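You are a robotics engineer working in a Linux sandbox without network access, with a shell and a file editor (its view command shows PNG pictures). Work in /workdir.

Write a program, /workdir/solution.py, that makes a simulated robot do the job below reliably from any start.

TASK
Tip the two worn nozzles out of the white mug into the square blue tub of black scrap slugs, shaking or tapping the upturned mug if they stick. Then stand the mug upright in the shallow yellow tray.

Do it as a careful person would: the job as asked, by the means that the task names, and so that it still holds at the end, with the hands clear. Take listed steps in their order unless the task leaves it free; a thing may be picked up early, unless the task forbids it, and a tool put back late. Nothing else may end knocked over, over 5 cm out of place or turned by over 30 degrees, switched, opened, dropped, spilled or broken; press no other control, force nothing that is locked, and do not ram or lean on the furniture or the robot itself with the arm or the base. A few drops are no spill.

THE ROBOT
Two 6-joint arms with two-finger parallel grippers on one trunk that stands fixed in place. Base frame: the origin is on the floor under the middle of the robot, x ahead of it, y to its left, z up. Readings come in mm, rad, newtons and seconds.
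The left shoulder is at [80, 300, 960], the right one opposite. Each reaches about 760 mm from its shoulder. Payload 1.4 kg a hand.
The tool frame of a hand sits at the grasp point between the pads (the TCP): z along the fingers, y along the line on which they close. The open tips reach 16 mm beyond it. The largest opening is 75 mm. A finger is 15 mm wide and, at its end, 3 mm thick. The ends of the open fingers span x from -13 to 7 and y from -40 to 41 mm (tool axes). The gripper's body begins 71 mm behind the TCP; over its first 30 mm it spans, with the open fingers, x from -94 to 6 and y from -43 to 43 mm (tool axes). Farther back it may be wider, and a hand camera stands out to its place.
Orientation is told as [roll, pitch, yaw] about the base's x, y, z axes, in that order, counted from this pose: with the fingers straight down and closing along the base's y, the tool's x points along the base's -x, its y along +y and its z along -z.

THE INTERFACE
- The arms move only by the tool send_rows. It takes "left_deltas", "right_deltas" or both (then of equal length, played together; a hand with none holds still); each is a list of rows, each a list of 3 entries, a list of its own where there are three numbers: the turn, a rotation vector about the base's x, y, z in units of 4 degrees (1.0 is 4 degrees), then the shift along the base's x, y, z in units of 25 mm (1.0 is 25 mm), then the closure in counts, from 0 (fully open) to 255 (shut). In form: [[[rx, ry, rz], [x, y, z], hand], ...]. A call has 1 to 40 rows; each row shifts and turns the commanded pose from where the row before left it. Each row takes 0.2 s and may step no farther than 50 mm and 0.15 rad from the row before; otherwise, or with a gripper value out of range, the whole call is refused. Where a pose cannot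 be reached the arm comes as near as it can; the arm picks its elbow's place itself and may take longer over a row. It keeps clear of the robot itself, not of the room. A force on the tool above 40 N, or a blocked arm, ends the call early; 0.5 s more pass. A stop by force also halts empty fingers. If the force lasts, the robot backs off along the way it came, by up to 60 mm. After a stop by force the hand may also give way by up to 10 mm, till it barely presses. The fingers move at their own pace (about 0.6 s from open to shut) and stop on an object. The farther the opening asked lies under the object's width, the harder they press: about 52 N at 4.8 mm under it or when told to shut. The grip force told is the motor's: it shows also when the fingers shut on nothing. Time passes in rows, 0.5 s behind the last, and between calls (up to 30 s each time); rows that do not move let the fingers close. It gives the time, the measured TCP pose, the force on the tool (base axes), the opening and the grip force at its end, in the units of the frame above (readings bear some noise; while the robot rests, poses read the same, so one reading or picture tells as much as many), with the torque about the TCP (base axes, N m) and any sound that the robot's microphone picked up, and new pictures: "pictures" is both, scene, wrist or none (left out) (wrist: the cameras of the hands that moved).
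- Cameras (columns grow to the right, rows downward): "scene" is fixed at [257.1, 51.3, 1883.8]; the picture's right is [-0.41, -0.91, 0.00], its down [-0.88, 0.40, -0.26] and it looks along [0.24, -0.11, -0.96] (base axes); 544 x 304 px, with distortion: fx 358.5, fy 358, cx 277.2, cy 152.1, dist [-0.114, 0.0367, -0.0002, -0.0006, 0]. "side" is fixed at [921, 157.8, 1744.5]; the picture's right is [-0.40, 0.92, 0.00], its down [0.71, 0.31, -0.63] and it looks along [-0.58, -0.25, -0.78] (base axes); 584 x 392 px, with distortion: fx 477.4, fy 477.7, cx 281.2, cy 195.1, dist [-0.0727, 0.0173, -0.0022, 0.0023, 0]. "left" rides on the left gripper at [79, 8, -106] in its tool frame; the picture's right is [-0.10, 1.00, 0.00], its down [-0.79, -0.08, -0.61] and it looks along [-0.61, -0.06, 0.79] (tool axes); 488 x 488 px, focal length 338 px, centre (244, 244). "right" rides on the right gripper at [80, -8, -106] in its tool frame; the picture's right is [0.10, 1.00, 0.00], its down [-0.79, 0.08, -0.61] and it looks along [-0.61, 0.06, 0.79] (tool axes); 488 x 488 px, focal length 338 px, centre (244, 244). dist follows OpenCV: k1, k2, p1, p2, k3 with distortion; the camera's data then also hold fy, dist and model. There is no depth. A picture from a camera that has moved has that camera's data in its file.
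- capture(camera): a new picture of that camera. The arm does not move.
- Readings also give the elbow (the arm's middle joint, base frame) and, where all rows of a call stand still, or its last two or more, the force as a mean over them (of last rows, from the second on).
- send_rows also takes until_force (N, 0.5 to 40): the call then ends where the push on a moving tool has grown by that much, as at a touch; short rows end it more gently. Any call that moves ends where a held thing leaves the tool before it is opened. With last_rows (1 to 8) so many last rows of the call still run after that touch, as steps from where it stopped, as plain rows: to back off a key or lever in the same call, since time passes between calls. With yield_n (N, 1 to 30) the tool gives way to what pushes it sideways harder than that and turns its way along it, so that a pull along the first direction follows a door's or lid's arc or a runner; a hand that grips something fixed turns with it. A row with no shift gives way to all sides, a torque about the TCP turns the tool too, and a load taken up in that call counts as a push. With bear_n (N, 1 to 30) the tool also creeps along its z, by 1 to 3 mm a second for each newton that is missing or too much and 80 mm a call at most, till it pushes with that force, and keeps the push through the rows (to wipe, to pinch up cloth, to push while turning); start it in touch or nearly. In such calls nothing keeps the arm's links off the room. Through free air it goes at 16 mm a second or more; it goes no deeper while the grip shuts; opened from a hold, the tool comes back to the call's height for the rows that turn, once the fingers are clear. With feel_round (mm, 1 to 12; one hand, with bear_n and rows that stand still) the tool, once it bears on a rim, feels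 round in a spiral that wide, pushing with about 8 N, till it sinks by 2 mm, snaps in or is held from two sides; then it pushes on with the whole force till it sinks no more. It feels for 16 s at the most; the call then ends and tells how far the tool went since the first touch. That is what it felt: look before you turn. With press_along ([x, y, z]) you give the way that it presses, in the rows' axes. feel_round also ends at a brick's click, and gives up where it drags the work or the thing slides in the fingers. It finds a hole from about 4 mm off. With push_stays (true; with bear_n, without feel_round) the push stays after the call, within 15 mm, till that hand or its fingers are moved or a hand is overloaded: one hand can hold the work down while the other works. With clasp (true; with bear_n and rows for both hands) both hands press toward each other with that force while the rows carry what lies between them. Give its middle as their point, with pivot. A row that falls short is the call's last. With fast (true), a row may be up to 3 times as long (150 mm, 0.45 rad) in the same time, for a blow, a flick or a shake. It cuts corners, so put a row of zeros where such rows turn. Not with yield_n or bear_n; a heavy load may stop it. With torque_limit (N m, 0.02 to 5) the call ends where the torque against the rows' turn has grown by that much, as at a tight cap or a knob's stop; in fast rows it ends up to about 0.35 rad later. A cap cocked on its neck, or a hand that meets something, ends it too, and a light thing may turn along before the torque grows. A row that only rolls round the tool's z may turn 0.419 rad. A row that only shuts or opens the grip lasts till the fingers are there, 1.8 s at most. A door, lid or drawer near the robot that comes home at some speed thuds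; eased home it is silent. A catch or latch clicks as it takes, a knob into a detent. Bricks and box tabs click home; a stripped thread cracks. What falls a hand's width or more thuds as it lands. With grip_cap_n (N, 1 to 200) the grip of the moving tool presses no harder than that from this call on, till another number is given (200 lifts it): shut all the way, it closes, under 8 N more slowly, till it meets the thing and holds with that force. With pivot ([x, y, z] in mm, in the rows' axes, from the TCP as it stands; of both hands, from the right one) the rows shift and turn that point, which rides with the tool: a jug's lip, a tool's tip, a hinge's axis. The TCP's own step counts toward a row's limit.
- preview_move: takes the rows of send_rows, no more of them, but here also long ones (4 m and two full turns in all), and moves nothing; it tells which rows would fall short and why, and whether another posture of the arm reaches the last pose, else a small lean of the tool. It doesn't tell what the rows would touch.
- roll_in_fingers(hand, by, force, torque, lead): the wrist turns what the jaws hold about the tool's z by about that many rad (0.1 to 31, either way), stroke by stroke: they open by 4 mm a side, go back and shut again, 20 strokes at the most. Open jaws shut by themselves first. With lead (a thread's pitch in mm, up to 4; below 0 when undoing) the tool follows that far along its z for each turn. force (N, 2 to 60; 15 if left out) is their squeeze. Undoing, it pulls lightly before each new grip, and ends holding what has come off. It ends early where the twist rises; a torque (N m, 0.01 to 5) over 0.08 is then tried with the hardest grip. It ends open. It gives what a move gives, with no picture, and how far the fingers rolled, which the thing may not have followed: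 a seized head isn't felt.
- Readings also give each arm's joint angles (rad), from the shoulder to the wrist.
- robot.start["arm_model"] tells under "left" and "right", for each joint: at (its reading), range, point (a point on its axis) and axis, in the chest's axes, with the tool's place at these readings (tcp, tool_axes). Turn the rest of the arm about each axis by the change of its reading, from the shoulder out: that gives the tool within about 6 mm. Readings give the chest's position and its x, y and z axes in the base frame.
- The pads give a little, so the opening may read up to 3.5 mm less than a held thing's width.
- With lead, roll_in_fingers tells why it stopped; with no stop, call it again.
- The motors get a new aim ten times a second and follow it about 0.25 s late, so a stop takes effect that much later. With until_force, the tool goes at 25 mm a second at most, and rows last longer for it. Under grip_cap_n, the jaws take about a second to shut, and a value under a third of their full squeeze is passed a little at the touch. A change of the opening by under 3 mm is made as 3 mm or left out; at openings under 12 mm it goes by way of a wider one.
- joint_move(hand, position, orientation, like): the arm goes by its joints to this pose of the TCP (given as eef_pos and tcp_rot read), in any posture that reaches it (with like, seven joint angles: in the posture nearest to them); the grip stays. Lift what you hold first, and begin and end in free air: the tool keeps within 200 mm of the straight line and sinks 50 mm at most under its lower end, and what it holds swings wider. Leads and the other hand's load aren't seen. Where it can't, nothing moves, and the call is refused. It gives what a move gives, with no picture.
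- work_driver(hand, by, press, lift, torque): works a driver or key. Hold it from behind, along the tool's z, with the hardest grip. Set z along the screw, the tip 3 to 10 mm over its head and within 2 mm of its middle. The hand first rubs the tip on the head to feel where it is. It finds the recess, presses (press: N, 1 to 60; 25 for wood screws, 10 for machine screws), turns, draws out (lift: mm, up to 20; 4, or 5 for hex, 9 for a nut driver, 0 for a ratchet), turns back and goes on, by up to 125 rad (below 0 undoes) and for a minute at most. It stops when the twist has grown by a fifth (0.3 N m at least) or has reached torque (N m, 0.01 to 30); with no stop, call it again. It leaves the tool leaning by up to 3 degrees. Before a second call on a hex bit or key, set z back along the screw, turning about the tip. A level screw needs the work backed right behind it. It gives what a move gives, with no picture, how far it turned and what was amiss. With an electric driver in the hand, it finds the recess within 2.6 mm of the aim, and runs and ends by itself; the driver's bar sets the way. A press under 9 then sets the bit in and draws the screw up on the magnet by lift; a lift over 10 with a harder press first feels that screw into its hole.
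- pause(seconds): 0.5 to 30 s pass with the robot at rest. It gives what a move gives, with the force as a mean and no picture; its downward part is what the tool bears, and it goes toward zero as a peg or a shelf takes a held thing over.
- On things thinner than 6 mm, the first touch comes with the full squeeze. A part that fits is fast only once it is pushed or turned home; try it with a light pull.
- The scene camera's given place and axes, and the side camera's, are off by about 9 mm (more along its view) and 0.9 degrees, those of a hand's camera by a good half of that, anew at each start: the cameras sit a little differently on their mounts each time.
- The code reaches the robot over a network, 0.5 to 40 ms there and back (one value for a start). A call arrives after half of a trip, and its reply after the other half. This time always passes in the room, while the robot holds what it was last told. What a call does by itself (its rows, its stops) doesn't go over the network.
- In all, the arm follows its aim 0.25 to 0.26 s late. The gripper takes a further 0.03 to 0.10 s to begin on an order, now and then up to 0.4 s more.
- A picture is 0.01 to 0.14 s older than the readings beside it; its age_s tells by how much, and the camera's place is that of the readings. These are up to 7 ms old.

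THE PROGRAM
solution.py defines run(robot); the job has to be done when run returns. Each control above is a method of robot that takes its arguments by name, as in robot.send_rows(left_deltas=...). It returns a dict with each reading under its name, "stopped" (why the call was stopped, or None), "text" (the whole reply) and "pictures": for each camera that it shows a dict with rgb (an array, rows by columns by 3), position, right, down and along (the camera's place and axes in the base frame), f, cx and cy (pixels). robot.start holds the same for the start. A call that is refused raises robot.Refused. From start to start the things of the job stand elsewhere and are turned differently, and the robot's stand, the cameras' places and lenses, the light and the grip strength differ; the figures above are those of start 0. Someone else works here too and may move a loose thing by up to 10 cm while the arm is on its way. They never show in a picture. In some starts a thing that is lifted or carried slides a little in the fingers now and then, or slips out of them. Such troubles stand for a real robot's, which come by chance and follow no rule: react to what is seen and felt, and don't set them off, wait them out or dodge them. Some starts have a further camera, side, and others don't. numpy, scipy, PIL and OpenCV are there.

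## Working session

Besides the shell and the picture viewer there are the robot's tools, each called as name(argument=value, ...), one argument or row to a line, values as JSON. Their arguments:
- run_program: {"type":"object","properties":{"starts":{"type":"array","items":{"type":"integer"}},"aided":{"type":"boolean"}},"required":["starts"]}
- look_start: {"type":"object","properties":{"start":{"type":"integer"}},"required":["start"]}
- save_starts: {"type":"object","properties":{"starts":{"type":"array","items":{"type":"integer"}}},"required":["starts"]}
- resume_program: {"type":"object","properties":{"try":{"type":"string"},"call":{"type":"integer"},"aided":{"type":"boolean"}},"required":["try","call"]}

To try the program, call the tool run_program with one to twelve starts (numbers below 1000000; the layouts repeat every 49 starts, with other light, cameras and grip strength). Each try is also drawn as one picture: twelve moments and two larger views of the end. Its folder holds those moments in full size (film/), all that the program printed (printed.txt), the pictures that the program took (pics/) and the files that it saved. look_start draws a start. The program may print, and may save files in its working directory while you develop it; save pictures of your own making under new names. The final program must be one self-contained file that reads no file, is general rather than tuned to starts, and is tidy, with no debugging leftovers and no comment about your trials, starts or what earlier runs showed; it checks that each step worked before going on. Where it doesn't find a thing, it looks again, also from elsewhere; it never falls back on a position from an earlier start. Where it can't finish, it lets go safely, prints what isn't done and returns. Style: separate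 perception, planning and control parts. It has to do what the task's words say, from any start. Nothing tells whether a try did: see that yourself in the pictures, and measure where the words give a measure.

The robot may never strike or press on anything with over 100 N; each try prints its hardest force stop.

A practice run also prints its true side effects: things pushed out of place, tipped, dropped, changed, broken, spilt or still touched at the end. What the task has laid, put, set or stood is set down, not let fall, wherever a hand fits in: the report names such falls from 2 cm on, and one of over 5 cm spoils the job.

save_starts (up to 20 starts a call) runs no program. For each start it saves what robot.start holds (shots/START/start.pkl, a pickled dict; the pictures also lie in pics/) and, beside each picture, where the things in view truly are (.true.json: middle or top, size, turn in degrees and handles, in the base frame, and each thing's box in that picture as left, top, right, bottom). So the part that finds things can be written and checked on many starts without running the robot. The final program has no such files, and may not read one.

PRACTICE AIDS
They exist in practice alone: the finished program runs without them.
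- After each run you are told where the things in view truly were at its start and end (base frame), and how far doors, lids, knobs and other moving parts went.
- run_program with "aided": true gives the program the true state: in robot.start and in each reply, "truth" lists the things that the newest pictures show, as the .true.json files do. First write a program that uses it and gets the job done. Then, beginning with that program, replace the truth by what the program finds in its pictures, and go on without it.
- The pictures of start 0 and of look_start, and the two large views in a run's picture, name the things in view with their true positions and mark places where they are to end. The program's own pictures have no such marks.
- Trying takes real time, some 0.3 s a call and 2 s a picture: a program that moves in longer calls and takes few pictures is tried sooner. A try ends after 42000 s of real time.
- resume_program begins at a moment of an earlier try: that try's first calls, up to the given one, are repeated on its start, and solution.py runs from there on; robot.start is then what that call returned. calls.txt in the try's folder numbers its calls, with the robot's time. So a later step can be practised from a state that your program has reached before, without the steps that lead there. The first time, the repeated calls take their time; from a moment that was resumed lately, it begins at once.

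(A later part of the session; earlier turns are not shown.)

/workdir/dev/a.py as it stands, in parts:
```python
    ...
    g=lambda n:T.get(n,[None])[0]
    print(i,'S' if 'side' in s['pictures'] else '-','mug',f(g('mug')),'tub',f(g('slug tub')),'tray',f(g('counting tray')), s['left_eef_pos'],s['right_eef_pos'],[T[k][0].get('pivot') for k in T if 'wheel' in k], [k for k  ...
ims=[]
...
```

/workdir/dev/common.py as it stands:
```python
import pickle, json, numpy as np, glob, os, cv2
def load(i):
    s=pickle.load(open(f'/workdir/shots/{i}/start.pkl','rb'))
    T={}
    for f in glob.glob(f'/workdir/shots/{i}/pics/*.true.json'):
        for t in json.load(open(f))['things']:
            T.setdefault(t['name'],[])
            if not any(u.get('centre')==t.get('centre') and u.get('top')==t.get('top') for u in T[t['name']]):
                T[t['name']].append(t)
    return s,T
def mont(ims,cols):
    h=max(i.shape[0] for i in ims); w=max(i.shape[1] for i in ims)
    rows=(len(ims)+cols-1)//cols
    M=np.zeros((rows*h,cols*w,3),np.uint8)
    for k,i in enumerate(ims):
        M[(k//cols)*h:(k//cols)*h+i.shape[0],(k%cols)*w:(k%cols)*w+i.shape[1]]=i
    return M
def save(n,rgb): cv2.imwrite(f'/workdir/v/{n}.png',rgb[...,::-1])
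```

View /workdir/v/sc0.png

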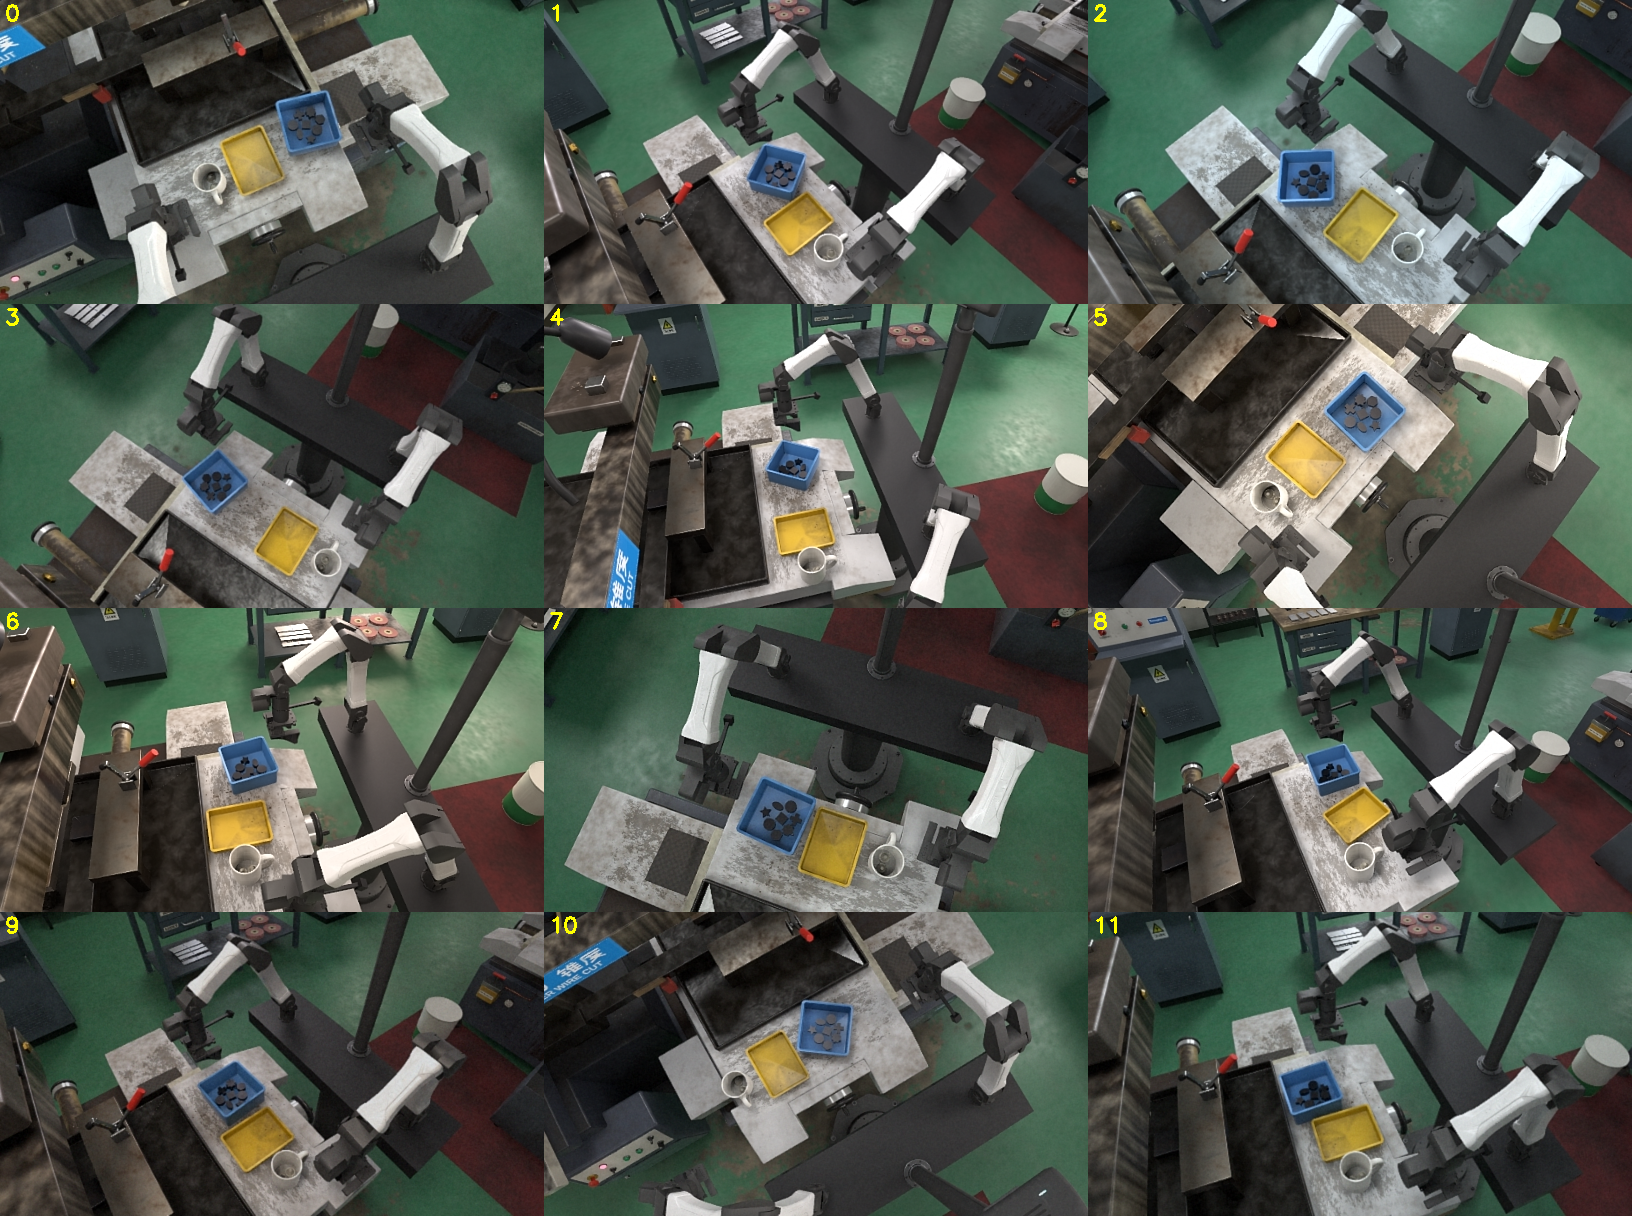

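View /workdir/v/sc1.png

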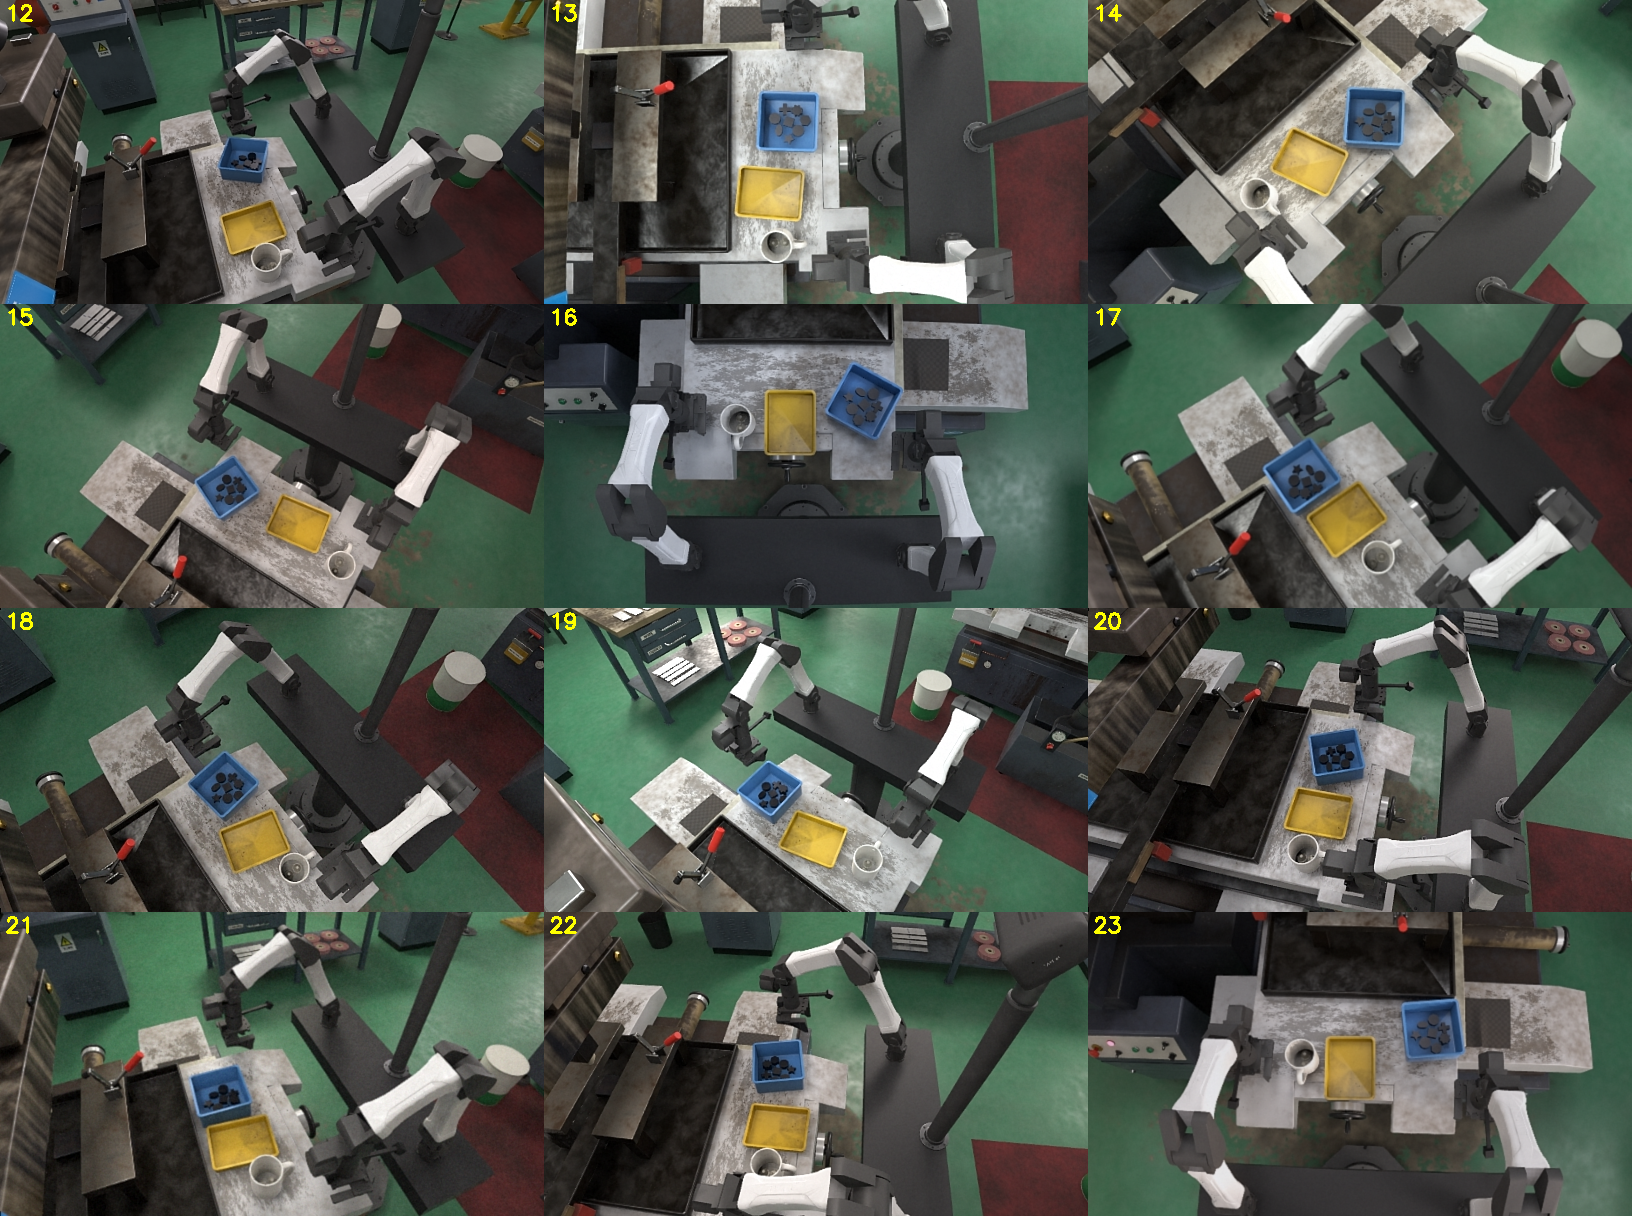

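```bash
cd /workdir/dev; cat > b.py <<'EOF'
from common import *
ims=[]
for i in range(40):
    s,T=load(i)
    for c in ('scene','side'):
        t=[t for t in json.load(open(f'/workdir/shots/{i}/pics/000_{c}.true.json'))['things'] if t['name']=='mug']
        if not t or 'box' not in t[0]: print(i,c,'no mug'); continue
        b=t[0]['box']; cx=(b[0]+b[2])/2; cy=(b[1]+b[3])/2
        im=cv2.getRectSubPix(s['pictures'][c]['rgb'],(80,80),(cx,cy)); im=cv2.resize(im,None,fx=2,fy=2,interpolation=cv2.INTER_CUBIC); cv2.putText(im,f'{i}{c[:2]}',(2,12),0,0.45,(255,255,0),1); ims.append(im)
    print(i,[ (s['pictures'][c]['position'].tolist(),s['pictures'][c]['f'],s['pictures'][c]['rgb'].shape[:2]) for c in ('scene','side')])
save('mugs',mont(ims,10))
EOF
python3 b.py
```

```text
0 [([257.1, 51.3, 1883.8], 358.5, (304, 544)), ([921.0, 157.8, 1744.5], 477.4, (392, 584))]
1 [([719.6, 371.9, 1742.7], 301.0, (304, 544)), ([1072.7, -204.6, 2022.7], 497.8, (392, 584))]
2 [([728.5, 209.5, 1857.9], 353.4, (304, 544)), ([-25.9, 476.7, 2051.1], 497.8, (392, 584))]
3 [([644.5, 145.6, 1875.8], 309.6, (304, 544)), ([497.4, -373.9, 2206.6], 497.8, (392, 584))]
4 [([522.9, 741.2, 1833.9], 338.0, (304, 544)), ([-55.7, 849.7, 2103.0], 443.8, (392, 584))]
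5 [([354.6, 86.9, 1896.9], 378.9, (304, 544)), ([956.9, 406.1, 1601.1], 407.7, (392, 584))]
6 [([541.1, 491.9, 1753.2], 334.6, (304, 544)), ([1136.8, -149.4, 2030.7], 497.8, (392, 584))]
7 [([608.0, 35.1, 1882.2], 378.9, (304, 544)), ([552.4, -594.0, 1630.2], 497.8, (392, 584))]
8 [([693.6, 540.4, 1638.0], 278.8, (304, 544)), ([1233.8, 711.4, 2227.0], 497.8, (392, 584))]
9 [([674.0, 418.5, 1727.5], 310.5, (304, 544)), ([1093.8, -164.6, 1998.7], 497.8, (392, 584))]
10 [([286.0, 148.1, 2059.2], 378.9, (304, 544)), ([148.6, 786.8, 1782.3], 334.5, (392, 584))]
11 [([616.3, 513.8, 1725.7], 333.8, (304, 544)), ([99.6, 687.6, 1990.5], 497.8, (392, 584))]
12 [([597.1, 560.7, 1670.3], 280.6, (304, 544)), ([568.3, 17.4, 1903.3], 497.8, (392, 584))]
13 [([399.5, 130.6, 1906.1], 376.5, (304, 544)), ([526.5, -704.7, 1490.9], 497.8, (392, 584))]
14 [([299.3, 126.2, 1882.3], 378.9, (304, 544)), ([871.7, 370.2, 1686.2], 378.3, (392, 584))]
15 [([651.1, 136.0, 1864.4], 310.2, (304, 544)), ([132.6, 75.5, 2230.5], 497.8, (392, 584))]
16 [([302.2, -25.1, 1911.7], 378.9, (304, 544)), ([909.9, 381.2, 1588.4], 464.6, (392, 584))]
17 [([603.4, 196.1, 1869.4], 366.5, (304, 544)), ([100.3, 100.6, 2201.9], 497.8, (392, 584))]
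18 [([561.1, 263.2, 1849.5], 327.8, (304, 544)), ([16.5, 247.8, 2172.5], 497.8, (392, 584))]
19 [([819.8, 315.1, 1757.2], 305.9, (304, 544)), ([229.8, 680.4, 2036.0], 497.8, (392, 584))]
20 [([325.0, 485.2, 1759.2], 327.1, (304, 544)), ([1018.2, 415.0, 2038.6], 497.8, (392, 584))]
21 [([638.9, 550.6, 1689.8], 327.7, (304, 544)), ([1031.7, 36.9, 1690.2], 497.8, (392, 584))]
22 [([265.8, 449.1, 1776.0], 340.7, (304, 544)), ([842.1, -167.5, 1775.7], 494.7, (392, 584))]
23 [([235.6, -22.1, 1902.4], 378.9, (304, 544)), ([548.2, 464.5, 1762.3], 451.0, (392, 584))]
24 [([397.6, 318.9, 1891.2], 378.9, (304, 544)), ([447.7, -333.5, 1890.3], 429.4, (392, 584))]
25 [([226.3, 152.0, 1881.4], 303.4, (304, 544)), ([885.1, -234.3, 1747.4], 476.2, (392, 584))]
26 [([517.1, 522.0, 1711.7], 347.6, (304, 544)), ([1046.7, 437.7, 1976.9], 497.8, (392, 584))]
27 [([428.1, 595.2, 1651.9], 295.8, (304, 544)), ([264.9, 2.3, 1900.8], 497.8, (392, 584))]
28 [([760.7, 372.4, 1750.6], 315.5, (304, 544)), ([88.7, 300.9, 1751.0], 478.1, (392, 584))]
29 [([471.3, -58.1, 1923.3], 378.9, (304, 544)), ([1052.3, 65.6, 1645.3], 497.1, (392, 584))]
30 [([312.0, 272.8, 1866.7], 378.5, (304, 544)), ([608.4, -391.6, 2191.7], 497.8, (392, 584))]
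31 [([566.7, 566.2, 1677.5], 294.2, (304, 544)), ([4.1, 711.0, 1926.1], 497.8, (392, 584))]
32 [([476.0, 727.5, 2028.5], 378.9, (304, 544)), ([930.1, 178.1, 1753.2], 472.5, (392, 584))]
33 [([192.6, -18.2, 1894.0], 378.9, (304, 544)), ([807.5, -379.4, 1747.2], 463.3, (392, 584))]
34 [([538.4, 232.7, 1901.1], 368.1, (304, 544)), ([666.4, -343.2, 2229.3], 497.8, (392, 584))]
35 [([259.9, 137.9, 1895.6], 374.9, (304, 544)), ([708.6, -200.7, 2231.6], 497.8, (392, 584))]
36 [([583.7, 576.5, 1670.3], 289.0, (304, 544)), ([296.9, 42.2, 1898.4], 497.8, (392, 584))]
37 [([407.1, 576.5, 1694.0], 293.6, (304, 544)), ([1014.6, 56.3, 1694.5], 492.0, (392, 584))]
38 [([156.3, 111.3, 2209.7], 378.9, (304, 544)), ([1097.4, 60.6, 1665.4], 497.8, (392, 584))]
39 [([222.1, 90.5, 1894.5], 326.7, (304, 544)), ([856.5, 395.1, 1683.8], 432.5, (392, 584))]
```

View /workdir/v/mugs.png

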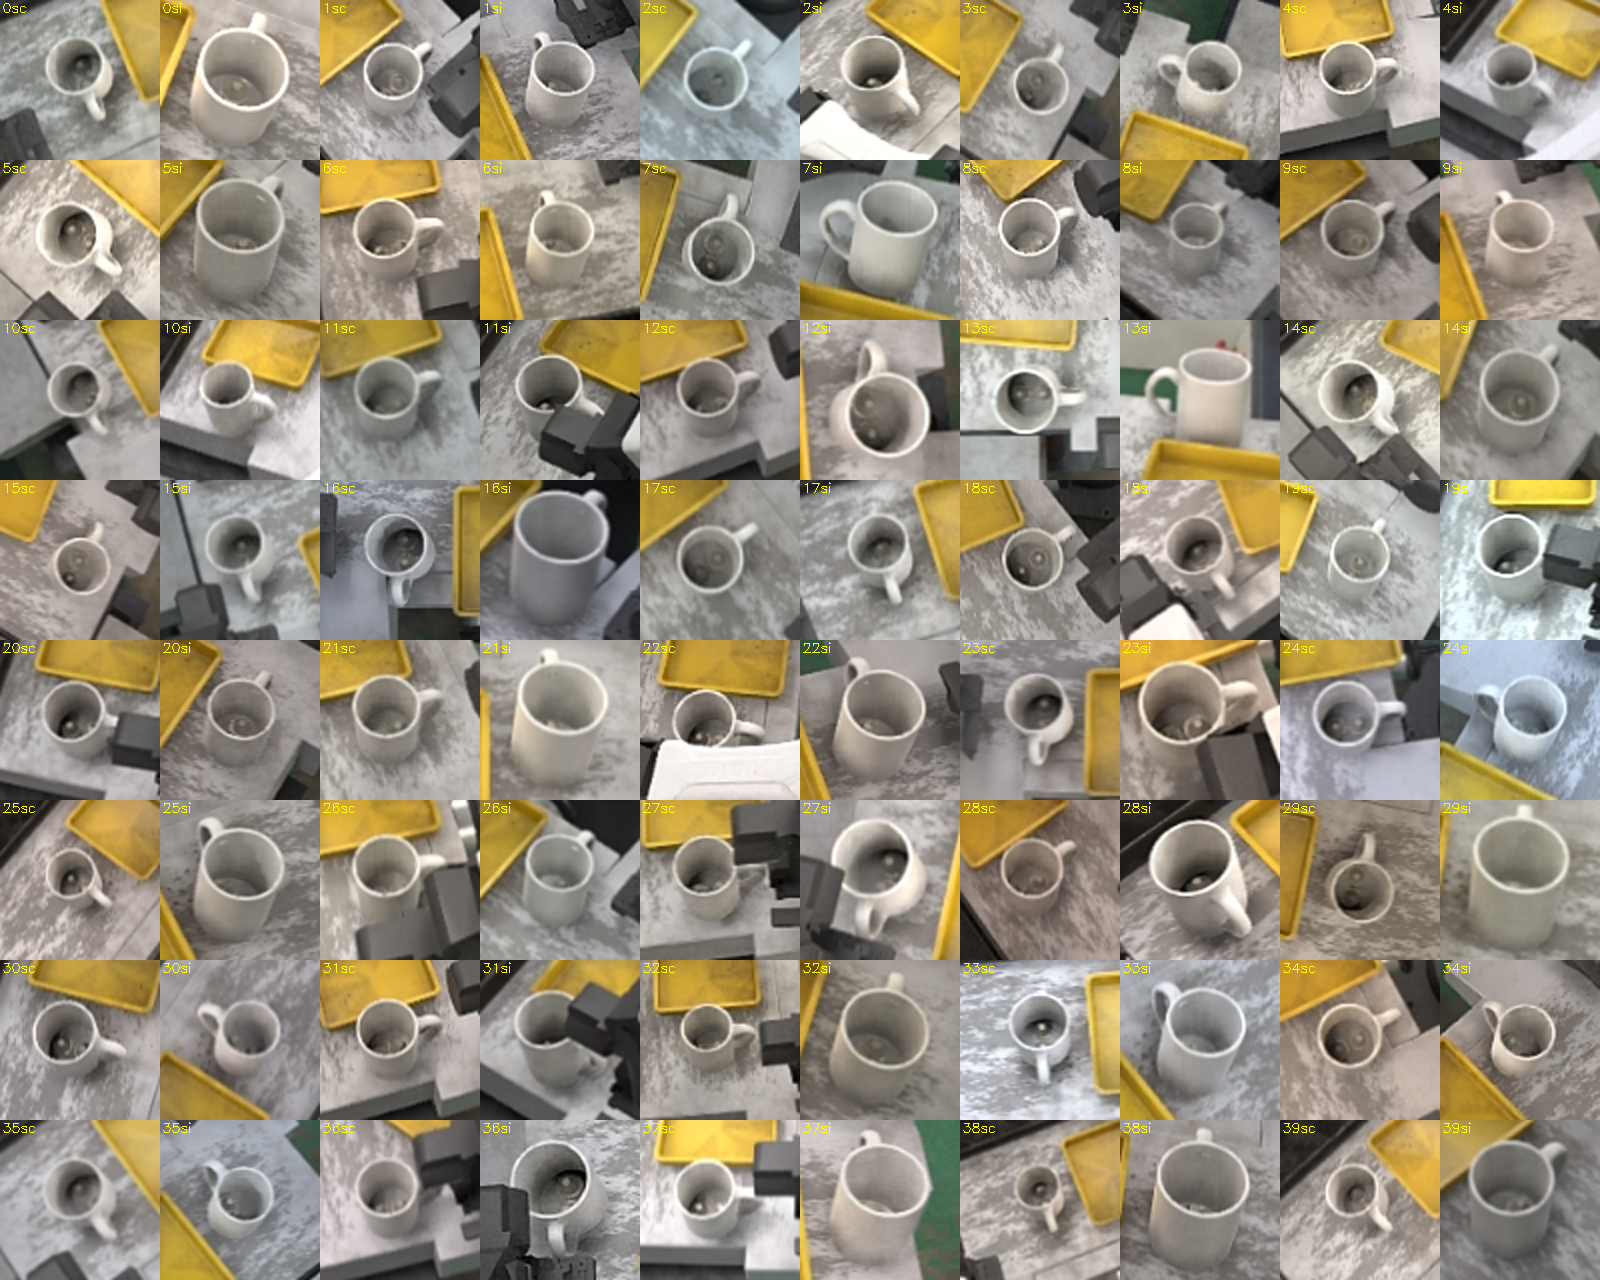

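```bash
cd /workdir/dev; cat > c.py <<'EOF'
from common import *
ims=[]
for i in (7,13,16,33):
    s,T=load(i); ims.append(cv2.resize(s['pictures']['side']['rgb'],None,fx=1.4,fy=1.4,interpolation=cv2.INTER_CUBIC))
save('side',mont(ims,2))
EOF
python3 c.py
```

```text
(no output)
```

View /workdir/v/side.png

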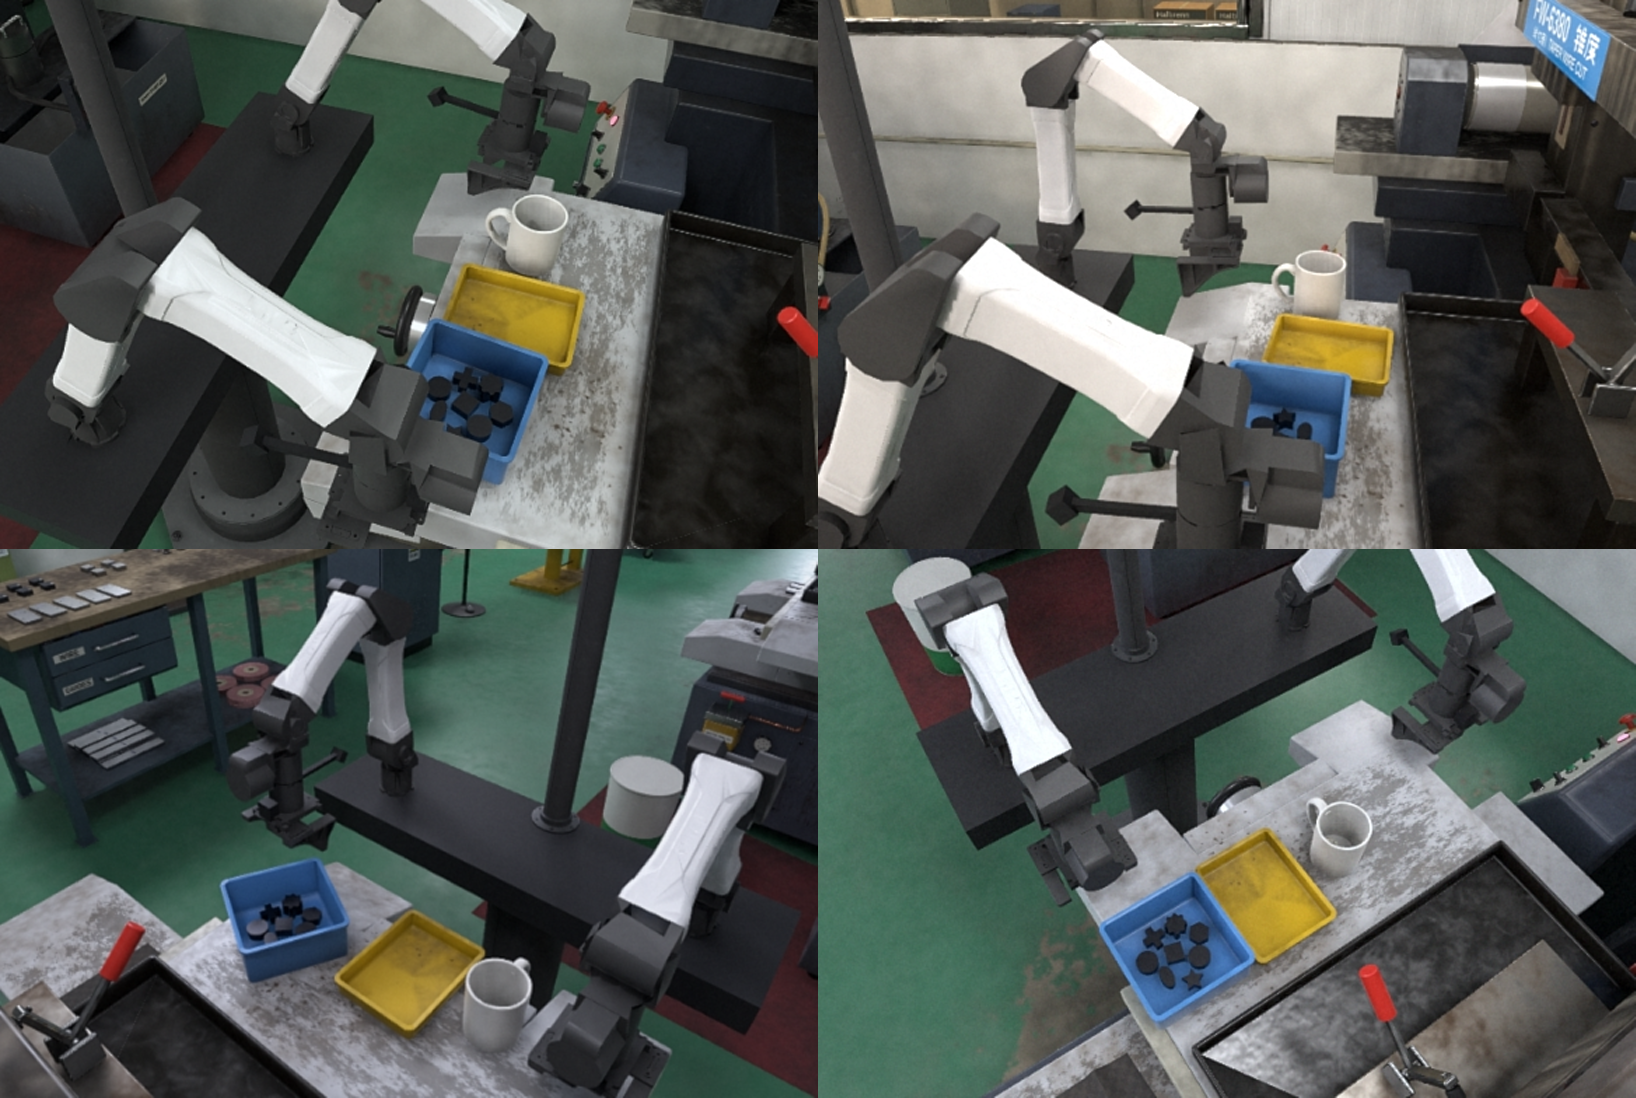

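```bash
cd /workdir/dev; cat > kin.py <<'EOF'
import numpy as np
from scipy.spatial.transform import Rotation as Rot
R0=np.diag([-1.,1.,-1.])
def rv(v): return Rot.from_rotvec(v).as_matrix()
def axrot(a,t):
    K=np.array([[0,-a[2],a[1]],[a[2],0,-a[0]],[-a[1],a[0],0]])
    return np.eye(3)+np.sin(t)*K+(1-np.cos(t))*K@K
class Kin:
    def __init__(s,start,side):
        m=start['arm_model'][side]; keep=[0,1,3,4,5,6]
        c=np.array(start['chest position'])
        s.at=np.array(m['at'])[keep]; s.rng=np.array(m['range'])[keep]
        s.pt=np.array(m['point'])[keep]+c; s.ax=np.array(m['axis'])[keep]; s.ax/=np.linalg.norm(s.ax,axis=1)[:,None]
        s.tcp=np.array(m['tcp'])+c; s.R=Rot.from_matrix(np.array(m['tool_axes']).T).as_matrix()
    def fk(s,q,full=False):
        R=np.eye(3); t=np.zeros(3); P=[];A=[]
        for i in range(6):
            P.append(R@s.pt[i]+t); A.append(R@s.ax[i])
            Ri=axrot(s.ax[i],q[i]-s.at[i])
            t=t+R@(s.pt[i]-Ri@s.pt[i]); R=R@Ri
        if full: return R@s.tcp+t,R@s.R,np.array(P),np.array(A)
        return R@s.tcp+t,R@s.R
    def ik(s,p,R,q,n=40):
        q=np.array(q,float)
        for _ in range(n):
            pp,RR,P,A=s.fk(q,True)
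            e=np.r_[p-pp,200*Rot.from_matrix(R@RR.T).as_rotvec()]
            if np.abs(e).max()<0.05: break
            J=np.r_[np.cross(A,pp-P).T,200*A.T]
            dq=np.linalg.solve(J.T@J+25*np.eye(6),J.T@e)
            q=np.clip(q+dq*min(1,0.4/np.abs(dq).max()),s.rng[:,0],s.rng[:,1])
        return q,np.abs(e).max()
def pitched(a,yaw=0): return rv([0,0,yaw])@rv([0,-(np.pi/2-a),0])@R0
EOF
cat > d.py <<'EOF'
from common import *
from kin import *
s,T=load(0)
K=Kin(s,'left'); KR=Kin(s,'right')
print(K.fk(K.at))
for a in (20,30,40,50,60):
  for h in ([448,170,915],[305,110,915],[498,278,915],[398,344,915],[448,35,915],[466,-100,920],[323,-25,920]):
    q,e=K.ik(np.array(h,float),pitched(np.radians(a)),K.at,100)
    print(a,h,np.degrees(q).round(),round(e,1))
EOF
python3 d.py
```

```text
(array([397. , 302.8, 885.4]), array([[-9.99998975e-01, -3.03495872e-04,  1.39923108e-03],
       [-2.96496014e-04,  9.99987455e-01,  5.00014237e-03],
       [-1.40073105e-03,  4.99972238e-03, -9.99986520e-01]]))
20 [448, 170, 915] [ 28.   3. 146. -38. 116.  10.] 0.0
20 [305, 110, 915] [ 61. -13. 156. -16. 146.  32.] 0.0
20 [498, 278, 915] [  4.   8. 143. -40.  94.   1.] 0.0
20 [398, 344, 915] [-13. -15. 163. -38.  78.  -4.] 0.0
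20 [448, 35, 915] [ 47.  18. 125. -26. 133.  20.] 0.0
20 [466, -100, 920] [ 56.  40.  89.  -5. 142.  27.] 0.0
20 [323, -25, 920] [ 69.  15. 123.  -2. 152.  42.] 0.0
30 [448, 170, 915] [ 26.   2. 138. -17. 112.  14.] 0.0
30 [305, 110, 915] [ 57. -14. 148.   3. 137.  38.] 0.0
30 [498, 278, 915] [  4.   6. 134. -20.  93.   2.] 0.0
30 [398, 344, 915] [-12. -16. 154. -17.  80.  -6.] 0.0
30 [448, 35, 915] [ 45.  18. 116.  -5. 128.  26.] 0.0
30 [466, -100, 920] [ 55.  41.  77.  16. 135.  35.] 0.0
30 [323, -25, 920] [ 67.  15. 116.  15. 143.  49.] 0.0
40 [448, 170, 915] [ 24.   4. 127.   1. 108.  16.] 0.0
40 [305, 110, 915] [ 52. -12. 140.  16. 127.  40.] 0.0
40 [498, 278, 915] [  4.   9. 123.  -2.  93.   2.] 0.0
40 [398, 344, 915] [-10. -13. 143.  -0.  82.  -7.] 0.0
40 [448, 35, 915] [ 43.  20. 106.  12. 121.  31.] 0.0
40 [466, -100, 920] [ 52.  46.  63.  35. 127.  40.] 0.0
40 [323, -25, 920] [ 63.  16. 108.  28. 133.  52.] 0.0
50 [448, 170, 915] [ 22.   9. 116.  17. 104.  18.] 0.0
50 [305, 110, 915] [ 48.  -8. 132.  27. 118.  40.] 0.0
50 [498, 278, 915] [  3.  14. 111.  16.  92.   3.] 0.0
50 [398, 344, 915] [ -9.  -7. 133.  15.  84.  -7.] 0.0
50 [448, 35, 915] [ 40.  24.  95.  28. 114.  33.] 0.0
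50 [466, -100, 920] [ 50.  54.  43.  54. 120.  43.] 0.0
50 [323, -25, 920] [ 60.  19. 100.  38. 124.  53.] 0.0
60 [448, 170, 915] [ 21.  15. 104.  32. 100.  18.] 0.0
60 [305, 110, 915] [ 44.  -3. 124.  36. 110.  39.] 0.0
60 [498, 278, 915] [ 3. 20. 98. 32. 92.  3.] 0.0
60 [398, 344, 915] [ -9.   0. 122.  28.  86.  -7.] 0.0
60 [448, 35, 915] [ 38.  30.  82.  43. 108.  34.] 0.0
60 [466, -100, 920] [ 48.  60.  32.  67. 112.  44.] 8.8
60 [323, -25, 920] [ 56.  22.  92.  48. 115.  52.] 0.0
```

```bash
cd /workdir/dev; cat > e.py <<'EOF'
from common import *
from kin import *
import itertools,sys
s,T=load(0)
K=Kin(s,'left')
hand=np.array([[x,y,z] for x in(-94,6) for y in(-50,50) for z in(-71,-100)]+[[95,8,-115],[-110,0,-166],[-10,0,-166],[0,0,16]],float)
def study(a,tub):
    Rg=pitched(a); 
    up=Rg.T@[0,0,1.]; mouth=Rg.T@[70,0,40.]
    res=[]
    for q4,q5,q6 in itertools.product(range(-80,81,20),range(10,171,20),(-112,-90,-60,-30,0,30,60,90,112)):
        q=np.radians([40,40,90,q4,q5,q6]); h=1000
        ok=False
        for it in range(25):
            p,R,P,A=K.fk(q,True); u=R@up
            d=np.array([0,0,-1.])+u[2]*u; d/=np.linalg.norm(d)+1e-9
            lip=p+R@mouth+39*d
            pts=np.r_[p+hand@R.T,P[3:4]-[0,0,40]]
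            near=np.hypot(*(pts[:,:2]-tub).T)<140
            need=np.max(np.where(near,950,910)-pts[:,2])
            h=max(945,lip[2]+need)
            tgt=np.r_[tub-u[:2]*25,h]
            e=tgt-lip
            if np.abs(e).max()<1: ok=True;break
            J=np.cross(A[:3],lip-P[:3]).T
            dq=np.linalg.solve(J.T@J+100*np.eye(3),J.T@e); q[:3]=np.clip(q[:3]+dq*min(1,.3/np.abs(dq).max()),K.rng[:3,0]+.1,K.rng[:3,1]-.1)
        if ok: res.append((np.degrees(np.arccos(u[2])),h,np.degrees(q).round(),u.round(2),R[:,2].round(2)))
    for hm in (960,1000,1040,1100):
        r=[x for x in res if x[1]<=hm]
        if r:
            b=max(r,key=lambda x:x[0]); print('  ',hm,'tilt %.0f h %.0f'%b[:2],*b[2:])
for a in (30,45,60):
  for tub in ([486,24],[500,-130],[530,-255]):
    print(a,tub); study(np.radians(a),np.array(tub,float))
EOF
time python3 e.py
```

```text
30 [486, 24]
   960 tilt 141 h 945 [  58.   37.   83.   40.  170. -112.] [-0.57 -0.28 -0.77] [ 0.86  0.47 -0.16]
   1000 tilt 141 h 945 [  58.   37.   83.   40.  170. -112.] [-0.57 -0.28 -0.77] [ 0.86  0.47 -0.16]
   1040 tilt 141 h 945 [  58.   37.   83.   40.  170. -112.] [-0.57 -0.28 -0.77] [ 0.86  0.47 -0.16]
   1100 tilt 141 h 945 [  58.   37.   83.   40.  170. -112.] [-0.57 -0.28 -0.77] [ 0.86  0.47 -0.16]
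30 [500, -130]
   960 tilt 141 h 945 [ 24.  75.  16.  60.  10. 112.] [ 0.32  0.55 -0.77] [-0.32 -0.93 -0.15]
   1000 tilt 145 h 985 [  24.   66.   63.  -80.   10. -112.] [-0.27  0.5  -0.82] [-0.27 -0.96  0.11]
   1040 tilt 145 h 985 [  24.   66.   63.  -80.   10. -112.] [-0.27  0.5  -0.82] [-0.27 -0.96  0.11]
   1100 tilt 145 h 985 [  24.   66.   63.  -80.   10. -112.] [-0.27  0.5  -0.82] [-0.27 -0.96  0.11]
30 [530, -255]
   960 tilt 118 h 948 [  63.   79.   12.   20.  150. -112.] [-0.61 -0.65 -0.46] [ 0.98 -0.02 -0.18]
   1000 tilt 118 h 948 [  63.   79.   12.   20.  150. -112.] [-0.61 -0.65 -0.46] [ 0.98 -0.02 -0.18]
   1040 tilt 133 h 1020 [  38.   70.   54.  -60.   50. -112.] [-0.71  0.18 -0.68] [ 0.15 -0.93  0.33]
   1100 tilt 133 h 1020 [  38.   70.   54.  -60.   50. -112.] [-0.71  0.18 -0.68] [ 0.15 -0.93  0.33]
45 [486, 24]
   960 tilt 126 h 945 [  54.   39.   78.   40.  170. -112.] [-0.68 -0.45 -0.58] [ 0.84  0.53 -0.16]
   1000 tilt 126 h 945 [  54.   39.   78.   40.  170. -112.] [-0.68 -0.45 -0.58] [ 0.84  0.53 -0.16]
   1040 tilt 126 h 945 [  54.   39.   78.   40.  170. -112.] [-0.68 -0.45 -0.58] [ 0.84  0.53 -0.16]
   1100 tilt 126 h 945 [  54.   39.   78.   40.  170. -112.] [-0.68 -0.45 -0.58] [ 0.84  0.53 -0.16]
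45 [500, -130]
   960 tilt 125 h 945 [  61.   64.   36.   40.  170. -112.] [-0.65 -0.5  -0.57] [ 0.92  0.37 -0.13]
   1000 tilt 139 h 972 [  25.   75.   46.  -80.   10. -112.] [-0.03  0.66 -0.75] [-0.32 -0.94  0.13]
   1040 tilt 139 h 972 [  25.   75.   46.  -80.   10. -112.] [-0.03  0.66 -0.75] [-0.32 -0.94  0.13]
   1100 tilt 139 h 972 [  25.   75.   46.  -80.   10. -112.] [-0.03  0.66 -0.75] [-0.32 -0.94  0.13]
45 [530, -255]
   960 tilt 108 h 954 [  60.   73.   29.    0.  150. -112.] [-0.74 -0.6  -0.3 ] [ 0.99  0.   -0.11]
   1000 tilt 120 h 990 [  38.   74.   41.  -40.   50. -112.] [-0.71  0.5  -0.5 ] [ 0.18 -0.96  0.2 ]
   1040 tilt 143 h 1036 [ 61.  84.  29. -60. 130. 112.] [-0.25  0.55 -0.8 ] [ 0.86 -0.22  0.47]
   1100 tilt 143 h 1036 [ 61.  84.  29. -60. 130. 112.] [-0.25  0.55 -0.8 ] [ 0.86 -0.22  0.47]
60 [486, 24]
   960 tilt 111 h 945 [  50.   41.   74.   40.  170. -112.] [-0.74 -0.57 -0.36] [ 0.8   0.58 -0.16]
   1000 tilt 117 h 979 [ 51.  39. 111. -80. 150. 112.] [-0.86  0.24 -0.46] [0.97 0.18 0.17]
   1040 tilt 117 h 979 [ 51.  39. 111. -80. 150. 112.] [-0.86  0.24 -0.46] [0.97 0.18 0.17]
   1100 tilt 117 h 979 [ 51.  39. 111. -80. 150. 112.] [-0.86  0.24 -0.46] [0.97 0.18 0.17]
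60 [500, -130]
   960 tilt 111 h 945 [  58.   67.   31.   40.  170. -112.] [-0.76 -0.55 -0.35] [ 0.9   0.42 -0.13]
   1000 tilt 131 h 988 [ 60.  64.  69. -80. 150. 112.] [-0.73  0.22 -0.65] [0.95 0.09 0.3 ]
   1040 tilt 131 h 988 [ 60.  64.  69. -80. 150. 112.] [-0.73  0.22 -0.65] [0.95 0.09 0.3 ]
   1100 tilt 131 h 988 [ 60.  64.  69. -80. 150. 112.] [-0.73  0.22 -0.65] [0.95 0.09 0.3 ]
60 [530, -255]
   960 tilt 99 h 959 [ 45.  66.  48. -20.  50. 112.] [ 0.37  0.91 -0.16] [ 0.09 -0.99 -0.05]
   1000 tilt 113 h 983 [  43.   70.   48.  -40.   70. -112.] [-0.77  0.52 -0.38] [ 0.45 -0.87  0.19]
   1040 tilt 131 h 1018 [  43.   77.   43.  -60.   70. -112.] [-0.64  0.41 -0.65] [ 0.36 -0.8   0.47]
   1100 tilt 131 h 1018 [  43.   77.   43.  -60.   70. -112.] [-0.64  0.41 -0.65] [ 0.36 -0.8   0.47]
real	0m12.508s
user	0m12.673s
sys	0m0.020s
```

```bash
cd /workdir/dev; cat > lib0.py <<'EOF'
import pickle
def rot_of(rpy): return Rot.from_euler('xyz',rpy).as_matrix()@R0
class Arm:
    def __init__(s,robot,side):
        s.r=robot; s.side=side; s.K=Kin(robot.start,side); s.last=robot.start
        s.p,s.R=s.meas(); s.g=0
    def meas(s): return np.array(s.last[s.side+'_eef_pos']),rot_of(s.last[s.side+'_tcp_rot'])
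    def q(s): return np.array(s.last[s.side+'_joint angles'])[[0,1,3,4,5,6]]
    def path(s,poses,g=None,tag='',**kw):
        if g is not None: s.g=g
        rows=[]
        for p,R in poses:
            rows.append([(np.degrees(Rot.from_matrix(R@s.R.T).as_rotvec())/4).tolist(),((p-s.p)/25).tolist(),int(s.g)]); s.p,s.R=np.array(p,float),R
        for i in range(0,len(rows),40):
            k=dict(kw)
            if i+40<len(rows): k.pop('pictures',None)
            s.last=s.r.send_rows(**{s.side+'_deltas':rows[i:i+40]},**k)
        s.report(tag); return s.last
    def report(s,tag):
        p,R=s.meas(); L=s.last
        print(tag,s.side,'t',L['clock'],'cmd',s.p.round(),'err',(p-s.p).round(1),np.degrees(Rot.from_matrix(R@s.R.T).as_rotvec()).round(1),'q',np.degrees(s.q()).round(),'F',L[s.side+'_wrist_force'],'M',L[s.side+'_moment'],'gap',L[s.side+'_finger_gap'],L[s.side+'_finger_force'],L['stopped'],[ (k,L[k]) for k in L if 'sound' in k])
    def go(s,p,R=None,step=30,turn=0.1,hold=0,**kw):
        p=np.array(p,float); R=s.R if R is None else R
        w=Rot.from_matrix(R@s.R.T).as_rotvec(); n=int(max(1,np.ceil(np.linalg.norm(p-s.p)/step),np.ceil(np.linalg.norm(w)/turn)))
        return s.path([(s.p+(p-s.p)*k/n,rv(w*k/n)@s.R) for k in range(1,n+1)]+[(p,R)]*hold,**kw)
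    def goq(s,q1,step=0.1,hold=0,**kw):
        q0,_=s.K.ik(s.p,s.R,s.q()); n=max(1,int(np.ceil(np.abs(q1-q0).max()/step)))
        while True:
            P=[s.K.fk(q0+(q1-q0)*k/n) for k in range(0,n+1)]
            if all(np.linalg.norm(a[0]-b[0])<45 and Rot.from_matrix(a[1]@b[1].T).magnitude()<0.14 for a,b in zip(P,P[1:])): break
            n+=1
        return s.path(P[1:]+[P[-1]]*hold,**kw)
def truth(rep,name): return [t for t in rep['truth'] if t['name']==name]
def campose(cam,at,side='left',up=None):
    """tool pose that puts the camera at cam looking at `at`"""
    cam=np.array(cam,float); d=np.array(at,float)-cam; d/=np.linalg.norm(d)
    yaw=np.arctan2(d[1],d[0]); a=np.arcsin(-d[2])+np.radians(37.6)
    R=pitched(a,yaw); return cam-R@[79,8 if side=='left' else -8,-106],R
EOF
cat > mk.sh <<'EOF'
#!/bin/bash
cat /workdir/dev/kin.py /workdir/dev/lib0.py /workdir/dev/$1 > /workdir/solution.py
EOF
chmod +x mk.sh
cat > x1.py <<'EOF'
def run(robot):
    L=Arm(robot,'left'); Rr=Arm(robot,'right')
    print(robot.start.keys())
    m=truth(robot.start,'mug')[0]; h=np.array(m['handles'][0]); c=h+[73,0,0]
    L.go(L.p+[0,0,120],tag='up'); 
    L.go(L.p,hold=3,tag='still'); L.go(L.p,hold=3,tag='still')
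    Rr.go(Rr.p+[0,0,140],tag='up')
    r=L.go(*campose(h+[-110,0,200],c),tag='look1',pictures='both'); print(r['text'])
    L.go(*campose(h+[-110,0,110],c),tag='look2',pictures='wrist')
    a=np.radians(30)
    L.go(h+[-60,0,45],pitched(a),tag='pre',pictures='wrist')
    Rr.go(*campose([400,-100,1000],h+[-10,0,20],'right'),tag='rlook',pictures='wrist')
    L.go(h+[-25,0,20],pitched(a),tag='pre2',pictures='both')
    robot.capture(camera='right')
EOF
./mk.sh x1.py
```

```text
(no output)
```

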